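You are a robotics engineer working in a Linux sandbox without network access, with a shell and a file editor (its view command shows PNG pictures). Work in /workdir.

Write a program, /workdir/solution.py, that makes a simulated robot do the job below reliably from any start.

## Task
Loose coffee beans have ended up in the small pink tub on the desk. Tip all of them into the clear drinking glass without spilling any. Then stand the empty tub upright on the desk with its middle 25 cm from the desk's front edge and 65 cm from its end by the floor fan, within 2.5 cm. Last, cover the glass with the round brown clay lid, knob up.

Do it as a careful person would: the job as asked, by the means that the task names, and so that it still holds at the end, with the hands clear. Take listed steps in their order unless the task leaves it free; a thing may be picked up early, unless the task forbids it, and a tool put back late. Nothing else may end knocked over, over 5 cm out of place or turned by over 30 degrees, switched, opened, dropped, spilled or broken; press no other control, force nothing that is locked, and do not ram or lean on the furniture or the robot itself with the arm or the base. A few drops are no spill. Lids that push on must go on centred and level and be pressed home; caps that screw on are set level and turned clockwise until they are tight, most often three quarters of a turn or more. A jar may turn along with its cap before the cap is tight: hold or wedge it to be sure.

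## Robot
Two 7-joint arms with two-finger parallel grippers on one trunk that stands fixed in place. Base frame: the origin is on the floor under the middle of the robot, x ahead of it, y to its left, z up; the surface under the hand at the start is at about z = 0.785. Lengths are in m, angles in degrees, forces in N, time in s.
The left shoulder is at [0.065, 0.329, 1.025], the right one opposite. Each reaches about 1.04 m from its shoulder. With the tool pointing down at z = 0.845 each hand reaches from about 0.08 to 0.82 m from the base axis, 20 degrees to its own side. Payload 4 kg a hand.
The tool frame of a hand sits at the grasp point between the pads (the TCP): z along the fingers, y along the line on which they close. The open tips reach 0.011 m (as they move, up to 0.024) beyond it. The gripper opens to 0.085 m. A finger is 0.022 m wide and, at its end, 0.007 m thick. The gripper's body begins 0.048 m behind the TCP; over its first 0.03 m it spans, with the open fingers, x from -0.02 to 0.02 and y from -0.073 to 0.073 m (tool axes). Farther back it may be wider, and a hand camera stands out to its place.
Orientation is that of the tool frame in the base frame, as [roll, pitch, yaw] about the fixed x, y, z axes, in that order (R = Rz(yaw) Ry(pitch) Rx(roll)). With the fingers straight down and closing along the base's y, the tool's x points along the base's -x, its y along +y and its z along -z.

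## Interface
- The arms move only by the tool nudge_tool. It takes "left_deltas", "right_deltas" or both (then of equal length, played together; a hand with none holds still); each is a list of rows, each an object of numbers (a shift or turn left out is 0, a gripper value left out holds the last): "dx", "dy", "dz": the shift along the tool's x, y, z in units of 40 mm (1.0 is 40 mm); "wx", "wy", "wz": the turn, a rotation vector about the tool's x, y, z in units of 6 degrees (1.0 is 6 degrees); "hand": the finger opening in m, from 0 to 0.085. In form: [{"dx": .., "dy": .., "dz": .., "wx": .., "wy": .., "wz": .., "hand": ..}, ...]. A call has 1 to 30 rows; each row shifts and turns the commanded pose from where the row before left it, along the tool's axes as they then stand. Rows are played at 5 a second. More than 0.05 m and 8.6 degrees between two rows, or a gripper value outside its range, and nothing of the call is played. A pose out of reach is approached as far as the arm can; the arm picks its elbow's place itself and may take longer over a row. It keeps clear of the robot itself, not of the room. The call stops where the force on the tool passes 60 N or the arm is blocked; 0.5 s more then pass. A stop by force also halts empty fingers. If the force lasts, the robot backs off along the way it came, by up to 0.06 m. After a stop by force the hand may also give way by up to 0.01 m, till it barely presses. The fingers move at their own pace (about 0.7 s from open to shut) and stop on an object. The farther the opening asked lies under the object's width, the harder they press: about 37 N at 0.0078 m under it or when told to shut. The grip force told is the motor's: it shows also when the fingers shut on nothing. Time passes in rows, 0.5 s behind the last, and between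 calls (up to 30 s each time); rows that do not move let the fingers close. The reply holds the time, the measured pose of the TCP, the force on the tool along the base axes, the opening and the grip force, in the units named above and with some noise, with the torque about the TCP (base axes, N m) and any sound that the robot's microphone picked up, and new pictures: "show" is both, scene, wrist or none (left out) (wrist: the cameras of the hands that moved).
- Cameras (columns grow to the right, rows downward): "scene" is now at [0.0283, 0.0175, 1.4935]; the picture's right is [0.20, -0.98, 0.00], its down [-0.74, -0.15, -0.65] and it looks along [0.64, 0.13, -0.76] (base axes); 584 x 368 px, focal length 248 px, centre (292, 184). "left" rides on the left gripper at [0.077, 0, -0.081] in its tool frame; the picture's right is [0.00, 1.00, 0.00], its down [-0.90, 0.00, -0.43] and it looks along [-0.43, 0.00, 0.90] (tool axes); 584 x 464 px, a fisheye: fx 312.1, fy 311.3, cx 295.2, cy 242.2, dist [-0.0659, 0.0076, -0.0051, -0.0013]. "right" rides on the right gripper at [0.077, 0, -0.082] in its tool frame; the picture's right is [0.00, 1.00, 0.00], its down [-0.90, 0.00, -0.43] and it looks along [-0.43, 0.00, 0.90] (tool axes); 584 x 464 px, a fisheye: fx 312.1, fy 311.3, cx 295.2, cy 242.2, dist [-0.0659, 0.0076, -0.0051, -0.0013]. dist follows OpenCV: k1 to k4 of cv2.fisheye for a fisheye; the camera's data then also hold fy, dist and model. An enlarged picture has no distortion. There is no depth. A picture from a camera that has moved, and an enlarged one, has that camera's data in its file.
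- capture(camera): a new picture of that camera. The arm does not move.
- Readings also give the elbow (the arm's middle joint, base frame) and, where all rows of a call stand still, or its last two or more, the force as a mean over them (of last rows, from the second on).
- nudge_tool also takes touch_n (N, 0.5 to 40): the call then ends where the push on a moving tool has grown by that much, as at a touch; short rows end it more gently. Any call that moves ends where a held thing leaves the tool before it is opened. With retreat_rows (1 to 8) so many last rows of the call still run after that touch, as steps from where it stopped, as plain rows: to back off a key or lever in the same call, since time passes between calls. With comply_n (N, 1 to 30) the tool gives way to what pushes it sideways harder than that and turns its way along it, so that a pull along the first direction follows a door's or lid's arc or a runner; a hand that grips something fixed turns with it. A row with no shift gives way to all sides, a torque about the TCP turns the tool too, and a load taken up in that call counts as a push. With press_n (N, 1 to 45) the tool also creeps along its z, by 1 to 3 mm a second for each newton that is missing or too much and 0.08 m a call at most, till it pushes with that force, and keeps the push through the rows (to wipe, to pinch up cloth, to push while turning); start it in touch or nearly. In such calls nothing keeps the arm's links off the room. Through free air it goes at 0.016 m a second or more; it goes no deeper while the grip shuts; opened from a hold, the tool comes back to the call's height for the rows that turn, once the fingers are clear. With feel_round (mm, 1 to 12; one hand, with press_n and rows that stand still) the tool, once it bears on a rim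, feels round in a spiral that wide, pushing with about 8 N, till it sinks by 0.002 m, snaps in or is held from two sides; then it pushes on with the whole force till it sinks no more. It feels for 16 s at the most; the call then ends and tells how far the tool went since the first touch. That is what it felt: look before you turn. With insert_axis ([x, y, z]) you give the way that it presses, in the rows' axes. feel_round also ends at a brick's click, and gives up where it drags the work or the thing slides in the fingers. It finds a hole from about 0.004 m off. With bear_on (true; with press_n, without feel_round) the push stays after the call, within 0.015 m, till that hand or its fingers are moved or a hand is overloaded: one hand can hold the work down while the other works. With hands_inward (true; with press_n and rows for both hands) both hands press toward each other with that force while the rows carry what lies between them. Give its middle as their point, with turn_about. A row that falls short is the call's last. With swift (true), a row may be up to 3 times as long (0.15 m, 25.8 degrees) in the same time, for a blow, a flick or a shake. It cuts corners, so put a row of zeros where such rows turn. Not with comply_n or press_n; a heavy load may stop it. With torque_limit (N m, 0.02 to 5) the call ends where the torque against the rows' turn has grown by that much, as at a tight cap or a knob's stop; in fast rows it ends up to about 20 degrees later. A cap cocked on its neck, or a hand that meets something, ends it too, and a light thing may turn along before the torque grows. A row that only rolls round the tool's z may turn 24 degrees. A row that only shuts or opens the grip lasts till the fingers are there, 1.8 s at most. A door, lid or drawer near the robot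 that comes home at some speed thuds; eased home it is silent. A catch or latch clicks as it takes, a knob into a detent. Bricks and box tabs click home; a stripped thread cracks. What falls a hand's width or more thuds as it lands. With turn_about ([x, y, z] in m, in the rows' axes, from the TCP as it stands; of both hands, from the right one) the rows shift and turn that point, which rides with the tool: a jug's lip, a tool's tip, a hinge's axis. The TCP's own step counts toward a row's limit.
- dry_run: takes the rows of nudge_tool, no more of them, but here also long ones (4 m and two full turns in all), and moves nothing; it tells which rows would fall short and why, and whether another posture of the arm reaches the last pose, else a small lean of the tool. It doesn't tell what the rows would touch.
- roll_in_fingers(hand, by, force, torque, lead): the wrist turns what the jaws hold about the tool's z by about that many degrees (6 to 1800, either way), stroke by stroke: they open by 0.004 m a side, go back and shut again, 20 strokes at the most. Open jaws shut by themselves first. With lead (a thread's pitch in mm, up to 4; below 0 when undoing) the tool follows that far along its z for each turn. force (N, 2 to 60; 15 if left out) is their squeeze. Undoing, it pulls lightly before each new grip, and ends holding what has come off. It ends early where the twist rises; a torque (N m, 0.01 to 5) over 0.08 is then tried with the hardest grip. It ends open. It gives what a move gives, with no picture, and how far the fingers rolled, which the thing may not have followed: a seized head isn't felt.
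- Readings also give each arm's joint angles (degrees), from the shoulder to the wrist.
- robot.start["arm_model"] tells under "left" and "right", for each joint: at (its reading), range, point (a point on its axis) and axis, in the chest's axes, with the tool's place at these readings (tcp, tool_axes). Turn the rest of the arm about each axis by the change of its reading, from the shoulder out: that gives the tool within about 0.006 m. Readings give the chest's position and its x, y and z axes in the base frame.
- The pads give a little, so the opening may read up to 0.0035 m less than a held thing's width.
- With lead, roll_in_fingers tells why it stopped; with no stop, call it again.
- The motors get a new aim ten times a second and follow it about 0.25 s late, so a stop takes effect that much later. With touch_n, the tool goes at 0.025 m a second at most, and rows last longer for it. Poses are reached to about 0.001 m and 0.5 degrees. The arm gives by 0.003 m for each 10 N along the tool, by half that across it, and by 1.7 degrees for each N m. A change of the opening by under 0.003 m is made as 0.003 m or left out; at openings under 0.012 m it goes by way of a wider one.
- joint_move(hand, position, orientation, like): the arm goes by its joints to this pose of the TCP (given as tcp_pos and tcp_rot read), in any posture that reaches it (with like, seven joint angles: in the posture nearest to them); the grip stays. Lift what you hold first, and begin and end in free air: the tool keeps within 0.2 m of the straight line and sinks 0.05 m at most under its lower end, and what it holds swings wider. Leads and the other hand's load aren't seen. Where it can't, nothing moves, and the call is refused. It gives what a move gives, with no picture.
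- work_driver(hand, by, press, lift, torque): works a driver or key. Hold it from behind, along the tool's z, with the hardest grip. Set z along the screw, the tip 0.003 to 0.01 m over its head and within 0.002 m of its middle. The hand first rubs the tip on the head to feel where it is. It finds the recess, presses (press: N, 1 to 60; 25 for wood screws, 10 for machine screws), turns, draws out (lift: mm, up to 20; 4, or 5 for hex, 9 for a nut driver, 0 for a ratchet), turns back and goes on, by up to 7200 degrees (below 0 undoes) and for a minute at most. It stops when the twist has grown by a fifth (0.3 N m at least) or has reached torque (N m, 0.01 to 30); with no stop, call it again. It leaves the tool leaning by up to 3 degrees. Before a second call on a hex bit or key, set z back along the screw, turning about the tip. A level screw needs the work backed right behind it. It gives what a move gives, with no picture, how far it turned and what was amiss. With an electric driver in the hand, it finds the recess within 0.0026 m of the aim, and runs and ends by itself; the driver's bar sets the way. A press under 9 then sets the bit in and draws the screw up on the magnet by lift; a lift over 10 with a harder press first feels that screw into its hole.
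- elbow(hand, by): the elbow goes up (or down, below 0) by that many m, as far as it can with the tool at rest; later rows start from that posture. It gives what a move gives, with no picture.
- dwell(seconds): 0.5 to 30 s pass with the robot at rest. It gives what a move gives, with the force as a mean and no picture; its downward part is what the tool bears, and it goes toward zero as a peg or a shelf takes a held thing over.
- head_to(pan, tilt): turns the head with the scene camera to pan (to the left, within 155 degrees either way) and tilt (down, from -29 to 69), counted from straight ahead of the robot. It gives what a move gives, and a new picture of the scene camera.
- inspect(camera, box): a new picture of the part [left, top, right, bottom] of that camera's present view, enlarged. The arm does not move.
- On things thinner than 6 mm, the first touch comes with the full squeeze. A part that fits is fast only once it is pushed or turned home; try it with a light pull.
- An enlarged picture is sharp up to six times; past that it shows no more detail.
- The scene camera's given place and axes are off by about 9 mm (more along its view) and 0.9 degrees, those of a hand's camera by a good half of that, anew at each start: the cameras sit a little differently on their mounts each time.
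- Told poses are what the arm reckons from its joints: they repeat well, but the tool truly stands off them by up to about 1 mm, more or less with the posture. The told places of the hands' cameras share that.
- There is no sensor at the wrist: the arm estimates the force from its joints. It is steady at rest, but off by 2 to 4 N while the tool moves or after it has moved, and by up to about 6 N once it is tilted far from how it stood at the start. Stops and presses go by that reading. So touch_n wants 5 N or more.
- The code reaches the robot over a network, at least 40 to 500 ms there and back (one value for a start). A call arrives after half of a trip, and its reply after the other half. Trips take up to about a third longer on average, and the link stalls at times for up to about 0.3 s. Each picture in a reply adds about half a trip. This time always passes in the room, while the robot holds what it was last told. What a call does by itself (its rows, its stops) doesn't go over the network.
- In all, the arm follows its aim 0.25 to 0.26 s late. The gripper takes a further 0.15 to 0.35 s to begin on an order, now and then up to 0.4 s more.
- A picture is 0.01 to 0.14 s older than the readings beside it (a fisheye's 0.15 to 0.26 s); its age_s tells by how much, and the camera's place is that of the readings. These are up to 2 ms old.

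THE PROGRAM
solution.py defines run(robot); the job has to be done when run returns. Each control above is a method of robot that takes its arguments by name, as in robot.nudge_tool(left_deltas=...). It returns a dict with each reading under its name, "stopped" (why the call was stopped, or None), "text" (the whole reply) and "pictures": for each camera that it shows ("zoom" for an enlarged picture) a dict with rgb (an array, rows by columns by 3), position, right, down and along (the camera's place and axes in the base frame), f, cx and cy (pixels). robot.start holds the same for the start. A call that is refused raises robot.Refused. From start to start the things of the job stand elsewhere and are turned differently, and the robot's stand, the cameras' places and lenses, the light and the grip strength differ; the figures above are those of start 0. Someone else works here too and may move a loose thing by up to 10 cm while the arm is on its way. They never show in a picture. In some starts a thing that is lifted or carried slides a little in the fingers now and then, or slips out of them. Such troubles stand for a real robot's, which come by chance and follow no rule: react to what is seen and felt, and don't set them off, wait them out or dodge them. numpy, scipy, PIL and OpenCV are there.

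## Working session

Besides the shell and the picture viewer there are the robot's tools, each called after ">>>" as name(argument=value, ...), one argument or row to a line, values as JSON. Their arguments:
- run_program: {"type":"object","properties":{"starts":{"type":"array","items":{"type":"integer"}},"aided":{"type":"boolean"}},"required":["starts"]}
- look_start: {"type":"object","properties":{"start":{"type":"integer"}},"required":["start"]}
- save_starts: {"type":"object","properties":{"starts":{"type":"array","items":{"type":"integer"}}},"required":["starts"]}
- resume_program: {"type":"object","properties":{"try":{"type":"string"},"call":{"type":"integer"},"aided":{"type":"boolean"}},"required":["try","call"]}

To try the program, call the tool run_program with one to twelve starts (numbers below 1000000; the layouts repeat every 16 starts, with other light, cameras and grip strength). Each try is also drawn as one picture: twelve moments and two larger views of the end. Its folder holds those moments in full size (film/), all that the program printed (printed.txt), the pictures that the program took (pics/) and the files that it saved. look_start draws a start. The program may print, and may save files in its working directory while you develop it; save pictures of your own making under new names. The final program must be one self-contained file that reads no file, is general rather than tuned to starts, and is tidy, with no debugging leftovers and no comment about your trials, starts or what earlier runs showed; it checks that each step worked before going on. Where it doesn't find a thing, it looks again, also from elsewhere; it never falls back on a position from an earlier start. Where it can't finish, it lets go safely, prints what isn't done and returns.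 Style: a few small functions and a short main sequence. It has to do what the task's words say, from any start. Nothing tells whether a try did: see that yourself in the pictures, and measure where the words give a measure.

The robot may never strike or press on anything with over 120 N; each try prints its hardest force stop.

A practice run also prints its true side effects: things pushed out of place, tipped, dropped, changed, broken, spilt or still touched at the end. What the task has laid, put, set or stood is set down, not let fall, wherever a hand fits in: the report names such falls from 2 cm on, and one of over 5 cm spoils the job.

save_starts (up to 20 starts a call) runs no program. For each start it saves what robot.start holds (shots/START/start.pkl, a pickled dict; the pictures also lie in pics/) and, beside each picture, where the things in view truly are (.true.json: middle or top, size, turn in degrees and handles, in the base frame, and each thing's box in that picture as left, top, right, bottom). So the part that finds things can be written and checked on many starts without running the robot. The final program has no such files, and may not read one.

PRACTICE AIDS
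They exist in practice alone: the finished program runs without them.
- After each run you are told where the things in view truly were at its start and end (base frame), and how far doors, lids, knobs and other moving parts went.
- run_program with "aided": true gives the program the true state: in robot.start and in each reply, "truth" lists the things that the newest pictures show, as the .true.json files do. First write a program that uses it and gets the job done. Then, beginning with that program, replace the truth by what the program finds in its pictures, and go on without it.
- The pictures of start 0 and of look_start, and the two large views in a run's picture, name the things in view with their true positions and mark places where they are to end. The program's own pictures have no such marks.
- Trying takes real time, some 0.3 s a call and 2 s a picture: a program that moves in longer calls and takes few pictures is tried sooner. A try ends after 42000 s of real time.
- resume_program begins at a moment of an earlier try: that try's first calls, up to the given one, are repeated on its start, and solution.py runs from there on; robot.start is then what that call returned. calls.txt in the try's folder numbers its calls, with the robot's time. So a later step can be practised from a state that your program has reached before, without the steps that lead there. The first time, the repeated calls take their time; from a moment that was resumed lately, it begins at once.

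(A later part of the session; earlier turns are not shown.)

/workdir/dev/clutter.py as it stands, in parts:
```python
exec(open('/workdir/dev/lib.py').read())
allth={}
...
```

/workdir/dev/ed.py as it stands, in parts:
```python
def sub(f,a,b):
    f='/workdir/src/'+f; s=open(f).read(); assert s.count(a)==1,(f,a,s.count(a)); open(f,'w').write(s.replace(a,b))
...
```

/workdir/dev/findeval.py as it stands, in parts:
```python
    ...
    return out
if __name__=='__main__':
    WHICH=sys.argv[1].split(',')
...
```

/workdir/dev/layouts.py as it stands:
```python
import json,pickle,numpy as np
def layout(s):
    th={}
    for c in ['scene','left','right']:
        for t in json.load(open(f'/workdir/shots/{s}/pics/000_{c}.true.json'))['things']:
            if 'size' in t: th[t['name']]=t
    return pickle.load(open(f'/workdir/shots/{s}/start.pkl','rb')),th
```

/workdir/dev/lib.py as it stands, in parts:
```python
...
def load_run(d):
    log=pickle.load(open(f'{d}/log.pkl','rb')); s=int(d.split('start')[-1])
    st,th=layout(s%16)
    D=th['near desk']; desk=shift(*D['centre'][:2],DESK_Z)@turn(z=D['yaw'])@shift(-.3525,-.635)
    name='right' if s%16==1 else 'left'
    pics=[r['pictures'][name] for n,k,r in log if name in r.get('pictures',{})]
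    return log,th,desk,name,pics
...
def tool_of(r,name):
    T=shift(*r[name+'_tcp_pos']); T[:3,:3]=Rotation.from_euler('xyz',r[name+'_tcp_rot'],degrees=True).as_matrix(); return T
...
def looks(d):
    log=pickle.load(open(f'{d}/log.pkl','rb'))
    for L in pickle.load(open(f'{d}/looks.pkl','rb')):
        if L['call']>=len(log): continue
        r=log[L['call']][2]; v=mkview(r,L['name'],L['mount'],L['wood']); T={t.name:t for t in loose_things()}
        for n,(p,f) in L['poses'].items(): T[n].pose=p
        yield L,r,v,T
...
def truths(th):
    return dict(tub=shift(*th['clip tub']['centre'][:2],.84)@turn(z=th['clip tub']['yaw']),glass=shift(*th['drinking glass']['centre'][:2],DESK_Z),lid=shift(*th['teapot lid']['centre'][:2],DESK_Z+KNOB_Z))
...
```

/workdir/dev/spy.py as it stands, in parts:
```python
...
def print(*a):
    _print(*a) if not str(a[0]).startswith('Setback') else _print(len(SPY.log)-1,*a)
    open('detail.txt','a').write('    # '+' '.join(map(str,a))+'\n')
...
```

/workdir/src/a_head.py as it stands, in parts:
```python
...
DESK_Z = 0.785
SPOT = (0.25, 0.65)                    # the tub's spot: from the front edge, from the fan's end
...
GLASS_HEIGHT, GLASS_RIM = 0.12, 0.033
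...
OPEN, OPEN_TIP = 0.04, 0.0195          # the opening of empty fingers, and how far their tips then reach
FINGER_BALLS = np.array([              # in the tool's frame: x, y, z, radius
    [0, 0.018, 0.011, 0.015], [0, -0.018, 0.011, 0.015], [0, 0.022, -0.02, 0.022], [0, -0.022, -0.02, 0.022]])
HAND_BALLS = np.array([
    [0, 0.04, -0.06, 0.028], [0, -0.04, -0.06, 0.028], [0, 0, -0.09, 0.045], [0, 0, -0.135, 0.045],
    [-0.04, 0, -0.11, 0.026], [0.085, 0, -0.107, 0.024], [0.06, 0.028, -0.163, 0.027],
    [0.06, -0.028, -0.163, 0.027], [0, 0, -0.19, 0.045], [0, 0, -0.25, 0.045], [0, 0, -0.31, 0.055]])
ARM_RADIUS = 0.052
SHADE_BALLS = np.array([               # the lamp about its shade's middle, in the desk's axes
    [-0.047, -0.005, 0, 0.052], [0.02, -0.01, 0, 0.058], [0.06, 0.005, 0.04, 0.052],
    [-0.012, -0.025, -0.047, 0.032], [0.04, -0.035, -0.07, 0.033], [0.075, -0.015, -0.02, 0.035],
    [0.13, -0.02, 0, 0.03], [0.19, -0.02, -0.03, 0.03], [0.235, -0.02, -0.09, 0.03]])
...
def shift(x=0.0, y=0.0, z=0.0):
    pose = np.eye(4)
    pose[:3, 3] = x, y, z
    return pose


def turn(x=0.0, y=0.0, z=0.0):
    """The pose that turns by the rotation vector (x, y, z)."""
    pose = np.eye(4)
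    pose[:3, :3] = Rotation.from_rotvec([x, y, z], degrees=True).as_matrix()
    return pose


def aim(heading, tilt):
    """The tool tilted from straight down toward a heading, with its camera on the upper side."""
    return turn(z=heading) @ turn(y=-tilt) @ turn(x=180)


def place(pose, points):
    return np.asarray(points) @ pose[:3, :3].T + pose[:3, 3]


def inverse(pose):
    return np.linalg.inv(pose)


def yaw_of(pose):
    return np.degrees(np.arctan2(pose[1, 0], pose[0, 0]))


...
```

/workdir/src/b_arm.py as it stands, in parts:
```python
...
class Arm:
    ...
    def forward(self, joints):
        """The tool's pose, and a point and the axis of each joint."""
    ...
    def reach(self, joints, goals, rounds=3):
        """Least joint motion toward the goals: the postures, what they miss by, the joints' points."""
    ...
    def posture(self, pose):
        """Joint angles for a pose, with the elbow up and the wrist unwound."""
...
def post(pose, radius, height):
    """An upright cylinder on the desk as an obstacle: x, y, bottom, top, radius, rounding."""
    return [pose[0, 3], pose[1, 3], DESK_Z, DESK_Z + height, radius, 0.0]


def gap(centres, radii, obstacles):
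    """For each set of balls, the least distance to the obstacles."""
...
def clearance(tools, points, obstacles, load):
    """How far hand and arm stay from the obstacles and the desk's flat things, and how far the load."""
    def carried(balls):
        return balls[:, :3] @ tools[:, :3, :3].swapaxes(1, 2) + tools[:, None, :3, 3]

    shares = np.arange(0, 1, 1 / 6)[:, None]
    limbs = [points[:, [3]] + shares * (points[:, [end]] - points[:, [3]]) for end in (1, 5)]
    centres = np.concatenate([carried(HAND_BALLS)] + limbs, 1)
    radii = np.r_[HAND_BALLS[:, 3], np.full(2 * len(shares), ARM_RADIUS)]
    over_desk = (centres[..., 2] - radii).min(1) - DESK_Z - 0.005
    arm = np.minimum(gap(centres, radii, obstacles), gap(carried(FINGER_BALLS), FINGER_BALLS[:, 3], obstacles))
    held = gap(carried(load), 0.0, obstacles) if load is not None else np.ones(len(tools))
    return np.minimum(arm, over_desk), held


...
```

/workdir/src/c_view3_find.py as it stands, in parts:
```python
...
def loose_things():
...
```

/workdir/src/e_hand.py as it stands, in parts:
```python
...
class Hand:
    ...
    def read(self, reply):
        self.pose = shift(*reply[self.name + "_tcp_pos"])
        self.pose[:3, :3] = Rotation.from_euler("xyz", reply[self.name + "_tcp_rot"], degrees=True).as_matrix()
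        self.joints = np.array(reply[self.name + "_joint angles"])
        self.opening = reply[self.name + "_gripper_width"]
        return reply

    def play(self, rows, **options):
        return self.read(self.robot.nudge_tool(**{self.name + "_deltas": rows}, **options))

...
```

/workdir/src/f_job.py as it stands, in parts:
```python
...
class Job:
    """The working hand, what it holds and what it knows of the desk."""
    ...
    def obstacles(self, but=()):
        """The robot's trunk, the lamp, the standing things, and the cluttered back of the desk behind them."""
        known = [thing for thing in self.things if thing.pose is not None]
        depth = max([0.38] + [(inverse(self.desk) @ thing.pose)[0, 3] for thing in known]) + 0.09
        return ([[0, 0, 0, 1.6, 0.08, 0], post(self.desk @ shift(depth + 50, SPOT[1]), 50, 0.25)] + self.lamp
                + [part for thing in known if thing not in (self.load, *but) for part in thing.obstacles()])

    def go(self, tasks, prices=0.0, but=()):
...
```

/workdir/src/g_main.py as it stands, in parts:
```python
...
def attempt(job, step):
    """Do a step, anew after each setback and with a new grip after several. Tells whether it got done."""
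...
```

```bash
cd /workdir && cat > dev/replay.py <<'EOF'
exec(open('/workdir/dev/lib.py').read())
def paths(d):
    """yield call, tool poses per row, load name, held"""
    log,th,desk,name,_=load_run(d)
    L=pickle.load(open(f'{d}/looks.pkl','rb'))
    for i in range(1,len(log)):
        n,k,r=log[i]; prev=log[i-1][2]
        T=tool_of(prev,name)
        lk=[l for l in L if l['call']<=i]
        nx=[l for l in L if l['call']>=i]
        load=nx[0]['load'] if nx else None; held=nx[0]['held'] if nx else None
        if n=='nudge_tool' and name+'_deltas' in k:
            P=[]
            for row in k[name+'_deltas']:
                T=T@shift(*[0.04*row.get(a,0) for a in('dx','dy','dz')])@turn(*[6*row.get(a,0) for a in('wx','wy','wz')]); P.append(T)
            yield i,np.array(P),load,held,prev,r,name,desk
if __name__=='__main__':
    d=sys.argv[1]; T={t.name:t for t in loose_things()}
    for i,P,load,held,prev,r,name,desk in paths(d):
        if len(P)<3: continue
        obs=[post(desk@shift(.53,.49),.06,.168)]
        B=np.r_[HAND_BALLS,FINGER_BALLS]
        c=B[:,:3]@P[:,:3,:3].swapaxes(1,2)+P[:,None,:3,3]
        g=gap(c,B[:,3],obs); o=f'{i} rows {len(P)} hand gap {g.min():.3f}'
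        k=g.argmin(); o+=f' ball {np.argmin([gap(c[[k]][:,[j]],B[j,3],obs)[0] for j in range(len(B))])}'
        if load:
            b=place(held,T[load].body); c=b@P[:,:3,:3].swapaxes(1,2)+P[:,None,:3,3]; o+=f' load gap {gap(c,0,obs).min():.3f}'
        E=inverse(desk)@P[-1]; o+=f' end {E[:3,3].round(2)} z {E[:3,2].round(2)} x {E[:3,0].round(2)} q {r[name+"_joint angles"]} elbow {r[name+"_elbow"]}'
        print(o)
EOF
python3 dev/replay.py runs/017_start39
```

```text
13 rows 30 hand gap 0.143 ball 11 end [0.41 0.69 0.09] z [ 0.87  0.   -0.5 ] x [0.5  0.   0.87] q [25.5, 55.2, 17.6, 85.3, -18.9, -16.7, -2.3] elbow [0.376, 0.186, 1.263]
15 rows 4 hand gap 0.129 ball 11 end [0.43 0.69 0.07] z [ 0.87 -0.   -0.5 ] x [ 0.5  -0.    0.87] q [24.1, 59.3, 17.6, 79.0, -18.7, -14.9, -2.2] elbow [0.3929, 0.1869, 1.2382]
17 rows 10 hand gap 0.110 ball 0 end [0.47 0.69 0.06] z [ 0.87  0.01 -0.5 ] x [0.5  0.   0.87] q [23.6, 64.7, 19.6, 69.9, -20.7, -10.9, -2.4] elbow [0.4121, 0.1819, 1.2021]
20 rows 4 hand gap 0.110 ball 0 load gap 0.058 end [0.47 0.69 0.09] z [ 0.87  0.   -0.5 ] x [0.5  0.   0.87] q [24.1, 61.8, 20.6, 70.2, -20.7, -8.1, -2.1] elbow [0.402, 0.1831, 1.2209]
22 rows 3 hand gap 0.117 ball 0 end [0.43 0.69 0.11] z [ 0.87  0.01 -0.5 ] x [0.5  0.   0.87] q [25.7, 56.4, 19.9, 79.1, -19.9, -11.7, -1.9] elbow [0.3789, 0.1831, 1.256]
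24 rows 23 hand gap 0.080 ball 11 end [0.37 0.54 0.2 ] z [ 0.5   0.05 -0.87] x [0.86 0.09 0.5 ] q [34.0, 64.2, 43.0, 21.5, -25.4, 72.5, -26.5] elbow [0.38, 0.1232, 1.2039]
26 rows 6 hand gap 0.073 ball 11 end [0.41 0.61 0.09] z [ 0.87 -0.02 -0.5 ] x [ 0.5  -0.01  0.87] q [36.4, 58.8, 26.3, 79.6, -28.2, -11.6, -1.5] elbow [0.354, 0.1199, 1.24]
28 rows 4 hand gap 0.061 ball 11 end [0.43 0.61 0.08] z [ 0.87 -0.02 -0.5 ] x [ 0.5  -0.01  0.87] q [35.3, 63.3, 28.0, 72.2, -30.0, -7.5, -2.3] elbow [0.3711, 0.1171, 1.211]
30 rows 10 hand gap 0.041 ball 11 end [0.47 0.61 0.05] z [ 0.87 -0.02 -0.5 ] x [ 0.5  -0.01  0.87] q [33.6, 69.0, 30.4, 63.1, -31.6, -3.8, -3.1] elbow [0.3909, 0.1171, 1.1732]
33 rows 4 hand gap 0.042 ball 11 load gap 0.060 end [0.47 0.61 0.09] z [ 0.87 -0.02 -0.5 ] x [ 0.5  -0.01  0.87] q [33.4, 65.9, 30.1, 63.6, -30.4, -1.9, -2.3] elbow [0.3851, 0.123, 1.1938]
35 rows 30 hand gap 0.009 ball 11 load gap -0.021 end [-0.01  0.87  0.19] z [-0.43 -0.76 -0.48] x [-0.25 -0.41  0.88] q [-55.2, 92.2, -111.1, 74.3, 32.9, 109.5, 78.5] elbow [0.2889, 0.683, 1.0149]
37 rows 21 hand gap 0.477 ball 5 load gap 0.460 end [-0.03  0.69  0.25] z [-0.22 -0.56 -0.8 ] x [ 0.63 -0.71  0.32] q [-48.0, 51.8, -90.4, 93.3, 17.2, 74.6, 14.4] elbow [0.2701, 0.5801, 1.2899]
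39 rows 21 hand gap 0.391 ball 5 load gap 0.447 end [0.02 0.65 0.25] z [-0.28 -0.61 -0.74] x [ 0.94 -0.33 -0.08] q [-36.1, 51.4, -75.8, 81.8, 7.6, 76.4, -13.4] elbow [0.3168, 0.5299, 1.2918]
41 rows 17 hand gap 0.365 ball 5 load gap 0.417 end [0.06 0.65 0.24] z [-0.28 -0.72 -0.63] x [ 0.94 -0.07 -0.33] q [-35.7, 55.3, -69.4, 78.4, -0.2, 74.9, -25.6] elbow [0.3329, 0.5379, 1.269]
43 rows 15 hand gap 0.353 ball 5 load gap 0.399 end [0.08 0.66 0.23] z [-0.31 -0.81 -0.5 ] x [ 0.85 -0.01 -0.52] q [-36.0, 62.8, -67.6, 73.7, -4.8, 77.4, -30.6] elbow [0.3549, 0.556, 1.2221]
45 rows 13 hand gap 0.336 ball 5 load gap 0.387 end [0.1  0.67 0.22] z [-0.4  -0.86 -0.32] x [ 0.72 -0.09 -0.68] q [-32.1, 72.1, -65.1, 61.6, -9.1, 88.8, -34.2] elbow [0.3929, 0.5491, 1.1601]
47 rows 18 hand gap 0.327 ball 0 load gap 0.375 end [0.13 0.69 0.19] z [-0.47 -0.88 -0.04] x [ 0.45 -0.2  -0.87] q [-26.2, 85.3, -63.0, 43.9, -17.3, 103.7, -44.5] elbow [0.4322, 0.5229, 1.065]
49 rows 30 hand gap 0.330 ball 5 load gap 0.378 end [-0.03  0.7   0.25] z [-0.21 -0.57 -0.79] x [ 0.57 -0.73  0.37] q [-50.2, 53.4, -92.5, 94.7, 18.1, 74.8, 17.9] elbow [0.2642, 0.5939, 1.2809]
50 rows 16 hand gap 0.503 ball 5 load gap 0.469 end [-0.01  0.87  0.19] z [-0.43 -0.76 -0.48] x [-0.24 -0.41  0.88] q [-56.0, 89.2, -105.8, 73.7, 29.5, 107.9, 82.6] elbow [0.284, 0.6862, 1.0369]
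51 rows 30 hand gap 0.181 ball 0 load gap 0.211 end [0.27 0.62 0.09] z [ 0.58  0.58 -0.57] x [0.4  0.41 0.82] q [67.5, 86.3, 90.9, 63.7, -40.6, 59.0, -61.7] elbow [0.2319, -0.054, 1.0459]
53 rows 3 hand gap 0.181 ball 0 load gap 0.210 end [0.27 0.62 0.07] z [ 0.58  0.58 -0.57] x [0.4  0.4  0.82] q [67.8, 88.1, 89.7, 64.9, -41.2, 56.8, -62.2] elbow [0.2299, -0.0549, 1.032]
54 rows 18 hand gap 0.182 ball 0 load gap 0.211 end [0.27 0.62 0.05] z [ 0.58  0.58 -0.57] x [0.4  0.4  0.82] q [67.7, 88.3, 89.4, 64.8, -41.2, 56.6, -62.5] elbow [0.2301, -0.0552, 1.0311]
57 rows 5 hand gap 0.188 ball 0 end [0.23 0.58 0.1 ] z [ 0.59  0.58 -0.56] x [0.4  0.4  0.83] q [73.5, 85.1, 91.1, 65.5, -38.1, 62.0, -63.8] elbow [0.19, -0.0689, 1.055]
59 rows 14 hand gap 0.215 ball 0 end [0.05 0.53 0.11] z [-0.05  0.2  -0.98] x [-0.26  0.94  0.21] q [70.3, 67.2, 85.8, 69.3, -55.6, 97.1, -105.0] elbow [0.2019, -0.0341, 1.182]
61 rows 3 hand gap 0.351 ball 0 end [0.05 0.54 0.08] z [-0.05  0.2  -0.98] x [-0.26  0.94  0.21] q [70.4, 69.5, 85.0, 72.1, -57.4, 95.0, -103.7] elbow [0.2029, -0.04, 1.1659]
63 rows 3 hand gap 0.350 ball 0 end [0.05 0.53 0.11] z [-0.05  0.2  -0.98] x [-0.25  0.94  0.21] q [70.1, 67.2, 85.7, 69.0, -55.5, 97.2, -104.9] elbow [0.204, -0.0332, 1.1821]
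65 rows 3 hand gap 0.317 ball 0 end [0.09 0.57 0.11] z [-0.05  0.2  -0.98] x [-0.26  0.94  0.21] q [63.8, 67.6, 85.5, 66.9, -55.9, 96.9, -100.5] elbow [0.2431, -0.0158, 1.1789]
67 rows 3 hand gap 0.318 ball 0 end [0.09 0.58 0.08] z [-0.05  0.2  -0.98] x [-0.26  0.94  0.21] q [64.1, 69.4, 84.0, 69.9, -56.7, 94.0, -99.4] elbow [0.243, -0.021, 1.1671]
69 rows 11 hand gap 0.320 ball 0 end [0.09 0.58 0.04] z [-0.05  0.2  -0.98] x [-0.26  0.94  0.21] q [65.1, 72.4, 83.2, 74.5, -59.4, 89.7, -97.6] elbow [0.2401, -0.031, 1.1462]
72 rows 4 hand gap 0.325 ball 0 load gap 0.354 end [0.09 0.58 0.07] z [-0.05  0.2  -0.98] x [-0.26  0.94  0.21] q [64.8, 69.8, 84.1, 72.8, -57.1, 92.0, -98.2] elbow [0.239, -0.024, 1.1638]
74 rows 5 hand gap 0.330 ball 0 load gap 0.360 end [0.06 0.57 0.19] z [ 0.01  0.22 -0.97] x [-0.01  0.97  0.22] q [70.6, 59.6, 89.6, 69.7, -48.0, 98.5, -86.5] elbow [0.1929, -0.0119, 1.232]
76 rows 4 hand gap 0.363 ball 0 load gap 0.385 end [0.06 0.66 0.18] z [-0.01  0.23 -0.97] x [-0.    0.97  0.23] q [68.0, 57.2, 90.6, 82.1, -44.9, 91.2, -73.9] elbow [0.205, 0.0031, 1.247]
79 rows 19 hand gap 0.379 ball 0 load gap 0.405 end [0.06 0.67 0.15] z [ 0.04  0.22 -0.97] x [-0.01  0.98  0.22] q [69.8, 57.9, 90.6, 86.3, -46.3, 86.8, -73.2] elbow [0.195, -0.0041, 1.2429]
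82 rows 5 hand gap 0.381 ball 0 end [0.05 0.65 0.23] z [ 0.03  0.22 -0.97] x [-0.01  0.98  0.22] q [70.2, 53.0, 92.6, 77.5, -41.8, 94.8, -77.6] elbow [0.1871, 0.0139, 1.2729]
84 rows 9 hand gap 0.298 ball 0 end [0.16 0.63 0.2 ] z [ 0.36  0.35 -0.87] x [0.62 0.61 0.5 ] q [71.3, 58.6, 85.7, 76.1, -38.6, 71.0, -42.6] elbow [0.1869, -0.0098, 1.2381]
```

```bash
cd /workdir && python3 - <<'EOF'
exec(open('/workdir/dev/lib.py').read())
import json
C={}
for d in sorted(glob.glob('runs/01[67]_start*')):
    try: log,th,desk,name,_=load_run(d)
    except Exception as e: print(d,e); continue
    first={}
    for n,k,r in log:
        for t in r.get('truth',[]) or []:
            if t['name'] in('clip tub','drinking glass','teapot lid','near desk') or 'centre' not in t: continue
            p=place(inverse(desk),t['centre']).round(2)
            key=(t['name'],tuple(p.tolist()),tuple(t.get('size') or ()),round((t.get('yaw') or 0)-yaw_of(desk)) if t.get('size') else None)
            first[key]=1
    for k in first: C.setdefault(k,[]).append(d[5:8]+'/'+d.split('start')[-1])
for k,v in sorted(C.items(),key=lambda kv:kv[0][0]): print(k,len(v),v[:3] if len(v)<3 else '')
EOF
```

```text
('alarm clock', (0.53, 0.49, 0.08), (0.11, 0.07, 0.168), -50) 23 
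('alarm clock', (0.53, 0.47, 0.08), (0.11, 0.07, 0.168), -38) 1 ['017/39']
('ballpoint pen', (0.34, 0.37, 0.01), (0.14, 0.01, 0.01), 65) 23 
('ballpoint pen', (0.3, 0.23, 0.01), (0.14, 0.01, 0.01), 110) 23 
('ballpoint pen', (0.38, 0.24, 0.01), (0.14, 0.01, 0.01), 90) 21 
('chalk box', (0.65, 1.21, 0.19), (0.07, 0.09, 0.08), 0) 9 
('clock speaker', (0.67, 0.39, 0.11), (0.075, 0.16, 0.225), 0) 11 
('clock winding key', (0.56, 0.52, 0.07), (), None) 23 
('clock winding key', (0.56, 0.5, 0.07), (), None) 1 ['017/39']
('desk organiser', (0.65, 1.05, 0.07), (0.5, 0.1, 0.15), -90) 19 
('eraser', (0.46, 0.08, 0.01), (0.04, 0.018, 0.011), -105) 2 ['017/33', '017/49']
('eraser', (0.46, 0.08, 0.01), (0.04, 0.018, 0.011), -106) 1 ['017/34']
('exercise book', (0.38, 1.41, 0.0), (0.17, 0.24, 0.006), 0) 4 
('mobile phone', (0.45, 0.31, 0.0), (0.072, 0.148, 0.009), 20) 23 
('school atlas', (0.17, 1.11, 0.01), (0.19, 0.265, 0.014), 62) 24 
('school book', (0.48, 1.09, 0.03), (0.17, 0.24, 0.011), -6) 21 
('school book', (0.48, 1.1, 0.02), (0.17, 0.24, 0.011), -1) 21 
('school book', (0.48, 1.11, 0.01), (0.17, 0.24, 0.011), 4) 20 
('school book', (0.47, 1.11, 0.01), (0.17, 0.24, 0.011), 4) 1 ['016/37']
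('spectacle case', (0.59, 0.28, 0.02), (0.06, 0.14, 0.04), 0) 9 
('staple box', (0.38, 0.14, 0.01), (0.09, 0.05, 0.014), 5) 17 
('study lamp shade', (0.39, 0.71, 0.35), (), None) 24 
('study lamp switch', (0.66, 0.71, 0.03), (), None) 21 
('tape roll', (0.52, 0.37, 0.02), (0.06, 0.06, 0.03), -47) 23 
('wooden toy house', (0.65, 0.87, 0.19), (0.068, 0.084, 0.082), 0) 23 
```

```bash
cd /workdir && cat > dev/sim.py <<'EOF'
"""Kinematic rehearsal: python3 dev/sim.py JITTER SEED [layouts]"""
exec(open('/workdir/dev/lib.py').read())
exec(compile(open('/workdir/src/g_main.py').read(),'g_main','exec'))
CL={'clock':((.53,.49,.084),(.11,.07,.168),-50),'speaker':((.665,.39,.112),(.075,.16,.225),0),'organiser':((.65,1.05,.075),(.5,.1,.15),-90),
 'books':((.475,1.1,.017),(.18,.26,.034),0),'atlas':((.165,1.11,.007),(.19,.265,.014),62),'tape':((.515,.37,.015),(.06,.06,.03),0),'house':((.648,.87,.19),(.068,.084,.082),0),
 'lampbase':((.64,.71,.1),(.12,.12,.2),0),'pen':((.335,.37,.005),(.14,.01,.01),65),'phone':((.45,.31,.005),(.072,.148,.009),20),'case':((.585,.28,.02),(.06,.14,.04),0)}
def boxgap(c,r,desk):
    out={}
    for n,(p,s,y) in CL.items():
        q=np.abs(place(inverse(desk@shift(*p)@turn(z=y)),c))-np.array(s)/2
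        out[n]=(np.linalg.norm(np.maximum(q,0),axis=1)+np.minimum(q.max(1),0)-r).min()
    return out
class Fake:
    class Refused(Exception): pass
    def __init__(s,st): s.start=st
def rehearse(s,jit,seed,verbose=False):
    st,th=layout(s); rs=np.random.default_rng(seed)
    D=th['near desk']; desk=shift(*D['centre'][:2],DESK_Z)@turn(z=D['yaw'])@shift(-.3525,-.635)
    T=truths(th)
    if jit:
        for _ in range(1000):
            n=rs.choice(['tub','glass','lid']); a=rs.uniform(0,6.28); r=rs.uniform(.4,1)*jit
            N=dict(T); N[n]=shift(r*np.cos(a),r*np.sin(a))@T[n]@turn(z=rs.uniform(-20,20)*(n=='tub'))
            P={k:place(inverse(desk),v[:3,3])[:2] for k,v in N.items()}
            ok=all(np.linalg.norm(P[a]-P[b])>.115 for a in P for b in P if a<b) and P[n][0]>.045 and min(boxgap(N[n][None,:3,3]*[1,1,0]+[0,0,DESK_Z+.01],0,desk).values())>.07 and (n=='tub' or np.linalg.norm(P[n]-SPOT)>.11)
            if ok: T=N; break
    job=Job(Fake(st)); job.random=np.random.default_rng(seed); hand=job.hand; arm=hand.arm; job.desk=desk
    job.lamp=[[*p[:2],p[2],p[2],0,r] for p,r in zip(place(desk@shift(.375,.72,.35),SHADE_BALLS[:,:3]),SHADE_BALLS[:,3])]
    for t in job.things: t.pose,t.missing=T[t.name],False
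    worst={}; stats=dict(rows=0,spare=99,elbow=9,fails=[])
    def play(rows,**o):
        stopped=None
        for row in rows:
            if 'hand' in row:
                hand.opening=row['hand'] or min(job.things,key=lambda t:np.linalg.norm(t.pose[:3,3]-hand.pose[:3,3])).width
                continue
            goal=hand.pose@shift(*[0.04*row.get(a,0) for a in('dx','dy','dz')])@turn(*[6*row.get(a,0) for a in('wx','wy','wz')])
            q,miss,pts=arm.reach(hand.joints[None],goal[None],4); hand.joints=q[0]
            hand.pose=goal if miss[0]<.004 else arm.forward(q)[0][0]
            stats['rows']+=1; stats['spare']=min(stats['spare'],np.minimum(q[0]-arm.limits[:,0],arm.limits[:,1]-q[0]).min()); stats['elbow']=min(stats['elbow'],pts[0,3,2])
            B=np.r_[HAND_BALLS,FINGER_BALLS]; c=place(hand.pose,B[:,:3]); r=B[:,3]
            limb=pts[0,3]+np.arange(0,1,1/6)[:,None]*(pts[0,5]-pts[0,3]); c=np.r_[c,limb]; r=np.r_[r,np.full(6,ARM_RADIUS)]
            if job.load: b=place(hand.pose@job.held,job.load.body); c=np.r_[c,b]; r=np.r_[r,np.zeros(len(b))]
            for n,g in boxgap(c,r,desk).items(): worst[n]=min(worst.get(n,9),g)
            if o.get('touch_n')==5 and job.load:
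                z=(hand.pose@job.held)[2,3]-job.load.pose_z-DESK_Z
                if z<(GLASS_HEIGHT if job.load is job.lid and z>.1 else 0): stopped='touch'; break
        return dict(stopped=stopped)
    hand.play=play
    job.look=lambda sought=None: (sought and setattr(sought,'missing',False)) or True
    globals()['beans_left']=lambda job:False
    last=desk@shift(.09,.8,.31)@aim(0,30)@turn(z=-30); hand.pose,hand.joints,hand.opening=last,arm.posture(last),OPEN
    globals()['print']=lambda *a:stats['fails'].append(a[0][9:30])
    t0=time.time(); res=[]; Q=[]
    for step in (tip_beans,stand_tub,cover_glass,stand_tub):
        res.append(attempt(job,step)); Q.append(hand.joints.round().astype(int).tolist())
        if not res[-1]: break
    del globals()['print']
    P={k:place(inverse(desk),v[:3,3])[:2].round(2).tolist() for k,v in T.items()}
    w=sorted(worst.items(),key=lambda kv:kv[1])[:3]
    print(f"{s:2d} {'ok ' if all(res) else 'FAIL'+str(len(res))} rows {stats['rows']} spare {stats['spare']:.0f} elbow {stats['elbow']:.2f} {' '.join(f'{n} {g*1000:.0f}' for n,g in w)} {time.time()-t0:.0f}s {P if jit else ''} {len(stats['fails']) or ''} {set(stats['fails']) or ''}",Q if verbose else '',flush=True)
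if __name__=='__main__':
    for s in map(int,sys.argv[3:] or range(16)): rehearse(s,float(sys.argv[1]),s+100*int(sys.argv[2]))
EOF
export OMP_NUM_THREADS=1 OPENBLAS_NUM_THREADS=1; (python3 dev/sim.py 0 0 > /tmp/sim0.txt 2>&1 &  python3 dev/sim.py 0.1 1 > /tmp/sim1.txt 2>&1; wait); cat /tmp/sim0.txt /tmp/sim1.txt
```

```text
 0 ok  rows 299 spare 19 elbow 1.16 books 84 lampbase 112 atlas 116 5s    
 1 ok  rows 351 spare 16 elbow 1.18 clock 111 pen 127 phone 184 8s    
 2 ok  rows 338 spare 17 elbow 1.18 lampbase 13 organiser 60 books 75 4s    
 3 ok  rows 302 spare 18 elbow 1.17 books 46 atlas 55 lampbase 156 7s    
 4 ok  rows 284 spare 8 elbow 1.20 lampbase 44 books 52 organiser 56 7s    
 5 ok  rows 366 spare 11 elbow 1.14 atlas 29 books 33 lampbase 126 7s    
 6 ok  rows 281 spare 15 elbow 1.18 atlas 69 clock 69 pen 102 8s    
 7 ok  rows 338 spare 23 elbow 1.18 lampbase 47 clock 54 books 110 5s    
 8 ok  rows 340 spare 14 elbow 1.17 atlas 74 pen 111 books 116 8s    
 9 ok  rows 357 spare 17 elbow 1.19 atlas 58 pen 113 clock 122 7s    
10 ok  rows 364 spare 15 elbow 1.21 lampbase 60 books 79 organiser 100 5s    
11 ok  rows 338 spare 24 elbow 1.09 books 45 atlas 59 organiser 97 8s    
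12 ok  rows 343 spare 25 elbow 1.21 lampbase 93 clock 104 atlas 111 5s    
13 ok  rows 335 spare 22 elbow 1.13 books 30 organiser 34 lampbase 79 7s    
14 ok  rows 271 spare 22 elbow 1.04 atlas 59 clock 87 books 111 7s    
15 ok  rows 327 spare 24 elbow 1.10 books 32 atlas 42 organiser 127 7s    
 0 ok  rows 302 spare 7 elbow 1.18 atlas 75 books 81 lampbase 113 5s {'tub': [0.41, 0.8], 'glass': [0.23, 0.84], 'lid': [0.05, 0.61]}   
 1 ok  rows 374 spare 6 elbow 1.17 pen 134 clock 185 atlas 201 7s {'tub': [0.25, 0.64], 'glass': [0.12, 0.72], 'lid': [0.14, 0.37]}   
 2 ok  rows 362 spare 19 elbow 1.14 lampbase 13 organiser 61 atlas 62 4s {'tub': [0.51, 0.71], 'glass': [0.13, 0.81], 'lid': [0.07, 0.36]}   
 3 ok  rows 313 spare 16 elbow 1.13 books -4 atlas 16 lampbase 156 5s {'tub': [0.37, 0.85], 'glass': [0.18, 0.87], 'lid': [0.09, 0.29]}   
 4 ok  rows 281 spare 7 elbow 1.20 lampbase 44 books 52 organiser 56 7s {'tub': [0.48, 0.84], 'glass': [0.12, 0.66], 'lid': [0.19, 0.46]}   
 5 ok  rows 328 spare 14 elbow 1.01 books 24 atlas 36 lampbase 85 7s {'tub': [0.44, 0.83], 'glass': [0.15, 0.89], 'lid': [0.07, 0.45]}   
 6 ok  rows 272 spare 22 elbow 1.23 clock 69 atlas 83 pen 102 8s {'tub': [0.37, 0.61], 'glass': [0.11, 0.83], 'lid': [0.08, 0.5]}   
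 7 ok  rows 279 spare 19 elbow 1.21 atlas 67 pen 81 clock 82 6s {'tub': [0.4, 0.66], 'glass': [0.06, 0.67], 'lid': [0.05, 0.55]}   
 8 ok  rows 352 spare 20 elbow 1.16 atlas 16 books 88 pen 111 8s {'tub': [0.32, 0.73], 'glass': [0.06, 0.86], 'lid': [0.22, 0.5]}   
 9 ok  rows 349 spare 20 elbow 1.12 atlas 83 pen 113 clock 122 6s {'tub': [0.39, 0.69], 'glass': [0.11, 0.8], 'lid': [0.2, 0.46]}   
10 ok  rows 373 spare 20 elbow 1.18 atlas 16 lampbase 61 books 91 5s {'tub': [0.46, 0.7], 'glass': [0.07, 0.86], 'lid': [0.04, 0.31]}   
11 ok  rows 348 spare 30 elbow 1.14 books 57 lampbase 74 organiser 84 7s {'tub': [0.45, 0.84], 'glass': [0.14, 0.86], 'lid': [0.06, 0.36]}   
12 ok  rows 292 spare 20 elbow 1.17 clock 8 lampbase 34 atlas 96 5s {'tub': [0.48, 0.62], 'glass': [0.21, 0.87], 'lid': [0.07, 0.68]}   
13 ok  rows 327 spare 25 elbow 1.14 books 56 organiser 69 lampbase 75 8s {'tub': [0.46, 0.85], 'glass': [0.05, 0.74], 'lid': [0.12, 0.44]}   
14 ok  rows 297 spare 31 elbow 1.11 clock 73 atlas 80 pen 92 5s {'tub': [0.41, 0.69], 'glass': [0.23, 0.84], 'lid': [0.11, 0.38]}   
15 ok  rows 325 spare 19 elbow 1.08 books 38 atlas 59 organiser 127 7s {'tub': [0.41, 0.89], 'glass': [0.08, 0.84], 'lid': [0.12, 0.64]}   
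```

```bash
cd /workdir && cp -r src /tmp/src_017 && cat dev/ed.py && python3 - <<'EOF'
exec(open('/workdir/dev/ed.py').read())
sub('f_job.py','''        """The robot's trunk, the lamp, the standing things, and the cluttered back of the desk behind them."""
        known = [thing for thing in self.things if thing.pose is not None]
        depth = max([0.38] + [(inverse(self.desk) @ thing.pose)[0, 3] for thing in known]) + 0.09
        return ([[0, 0, 0, 1.6, 0.08, 0], post(self.desk @ shift(depth + 50, SPOT[1]), 50, 0.25)] + self.lamp
                + [part for thing in known if thing not in (self.load, *but) for part in thing.obstacles()])
''','''        """The trunk, the lamp, the standing things, and the desk's cluttered back but for a bay round the deepest."""
        known = [thing for thing in self.things if thing.pose is not None]
        x, y = max([(0.33, SPOT[1])] + [tuple((inverse(self.desk) @ thing.pose)[:2, 3]) for thing in known])
        clutter = [post(self.desk @ shift(x + 0.1 + 50, y), 50, 0.25)] + [
            post(self.desk @ shift(0.53, y + side * aside), 0.1, 0.25) for side in (1, -1) for aside in (0.21, 0.33, 0.45)]
        return ([[0, 0, 0, 1.6, 0.08, 0]] + self.lamp + clutter
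                + [part for thing in known if thing not in (self.load, *but) for part in thing.obstacles()])
''')
sub('b_arm.py','''    over_desk = (centres[..., 2] - radii).min(1) - DESK_Z - 0.005
''','''    over_desk = 3 * ((centres[..., 2] - radii).min(1) - DESK_Z - FLAT)
''')
sub('a_head.py','''CELL = ''','''FLAT = 0.036                           # how high books and pens may lie anywhere on the desk
CELL = ''')
EOF
export OMP_NUM_THREADS=1 OPENBLAS_NUM_THREADS=1; (python3 dev/sim.py 0 0 > /tmp/sim0.txt 2>&1 &  python3 dev/sim.py 0.1 1 > /tmp/sim1.txt 2>&1; wait); cat /tmp/sim0.txt /tmp/sim1.txt
```

```text
def sub(f,a,b):
    f='/workdir/src/'+f; s=open(f).read(); assert s.count(a)==1,(f,a,s.count(a)); open(f,'w').write(s.replace(a,b))
def between(f,a,b,new):
    f='/workdir/src/'+f; s=open(f).read(); i=s.index(a); j=s.index(b,i) if b else len(s); open(f,'w').write(s[:i]+new+s[j:])
 0 ok  rows 287 spare 10 elbow 1.23 atlas 80 lampbase 113 books 129 6s    
 1 ok  rows 318 spare 21 elbow 1.22 pen 94 clock 111 phone 139 6s    
 2 ok  rows 369 spare 14 elbow 1.18 lampbase 13 organiser 61 clock 107 4s    
 3 ok  rows 316 spare 15 elbow 1.14 books 46 atlas 65 lampbase 156 7s    
 4 ok  rows 281 spare 5 elbow 1.14 lampbase 44 books 48 organiser 56 7s    
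 5 ok  rows 372 spare 18 elbow 1.19 books 33 atlas 59 lampbase 126 7s    
 6 ok  rows 278 spare 19 elbow 1.17 clock 69 atlas 90 pen 102 9s    
 7 ok  rows 316 spare 21 elbow 1.18 lampbase 47 clock 54 atlas 91 5s    
 8 ok  rows 340 spare 14 elbow 1.17 atlas 74 pen 111 books 116 9s    
 9 ok  rows 357 spare 17 elbow 1.19 atlas 58 pen 113 clock 122 8s    
10 ok  rows 364 spare 15 elbow 1.21 lampbase 60 books 79 organiser 100 6s    
11 ok  rows 338 spare 24 elbow 1.09 books 45 atlas 59 organiser 97 9s    
12 ok  rows 343 spare 25 elbow 1.21 lampbase 93 clock 104 atlas 111 6s    
13 ok  rows 335 spare 22 elbow 1.13 books 30 organiser 34 lampbase 79 8s    
14 ok  rows 271 spare 22 elbow 1.04 atlas 59 clock 87 books 111 7s    
15 ok  rows 327 spare 24 elbow 1.10 books 32 atlas 42 organiser 127 8s    
 0 ok  rows 288 spare 10 elbow 1.24 atlas 80 lampbase 113 books 128 4s {'tub': [0.41, 0.8], 'glass': [0.23, 0.84], 'lid': [0.05, 0.61]}   
 1 ok  rows 267 spare 6 elbow 1.21 clock 96 pen 126 phone 183 6s {'tub': [0.25, 0.64], 'glass': [0.12, 0.72], 'lid': [0.14, 0.37]}   
 2 ok  rows 328 spare 20 elbow 1.18 lampbase 13 organiser 61 atlas 90 4s {'tub': [0.51, 0.71], 'glass': [0.13, 0.81], 'lid': [0.07, 0.36]}   
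 3 ok  rows 286 spare 23 elbow 1.18 atlas 60 books 75 pen 153 6s {'tub': [0.37, 0.85], 'glass': [0.18, 0.87], 'lid': [0.09, 0.29]}   
 4 ok  rows 294 spare 6 elbow 1.15 lampbase 44 books 48 organiser 56 7s {'tub': [0.48, 0.84], 'glass': [0.12, 0.66], 'lid': [0.19, 0.46]}   
 5 ok  rows 328 spare 14 elbow 1.01 books 24 atlas 36 lampbase 85 7s {'tub': [0.44, 0.83], 'glass': [0.15, 0.89], 'lid': [0.07, 0.45]}   
 6 ok  rows 272 spare 22 elbow 1.23 clock 69 atlas 83 pen 102 9s {'tub': [0.37, 0.61], 'glass': [0.11, 0.83], 'lid': [0.08, 0.5]}   
 7 ok  rows 279 spare 19 elbow 1.21 atlas 67 pen 81 clock 82 7s {'tub': [0.4, 0.66], 'glass': [0.06, 0.67], 'lid': [0.05, 0.55]}   
 8 ok  rows 352 spare 20 elbow 1.16 atlas 16 books 88 pen 111 9s {'tub': [0.32, 0.73], 'glass': [0.06, 0.86], 'lid': [0.22, 0.5]}   
 9 ok  rows 349 spare 20 elbow 1.12 atlas 83 pen 113 clock 122 7s {'tub': [0.39, 0.69], 'glass': [0.11, 0.8], 'lid': [0.2, 0.46]}   
10 ok  rows 373 spare 20 elbow 1.18 atlas 16 lampbase 61 books 91 6s {'tub': [0.46, 0.7], 'glass': [0.07, 0.86], 'lid': [0.04, 0.31]}   
11 ok  rows 328 spare 19 elbow 1.19 books 46 atlas 64 lampbase 74 7s {'tub': [0.45, 0.84], 'glass': [0.14, 0.86], 'lid': [0.06, 0.36]}   
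12 ok  rows 292 spare 20 elbow 1.17 clock 8 lampbase 34 atlas 96 5s {'tub': [0.48, 0.62], 'glass': [0.21, 0.87], 'lid': [0.07, 0.68]}   
13 ok  rows 327 spare 25 elbow 1.14 books 56 organiser 69 lampbase 75 9s {'tub': [0.46, 0.85], 'glass': [0.05, 0.74], 'lid': [0.12, 0.44]}   
14 ok  rows 284 spare 31 elbow 1.11 atlas 80 clock 101 lampbase 102 5s {'tub': [0.41, 0.69], 'glass': [0.23, 0.84], 'lid': [0.11, 0.38]}   
15 ok  rows 325 spare 19 elbow 1.08 books 38 atlas 59 organiser 127 7s {'tub': [0.41, 0.89], 'glass': [0.08, 0.84], 'lid': [0.12, 0.64]}   
```

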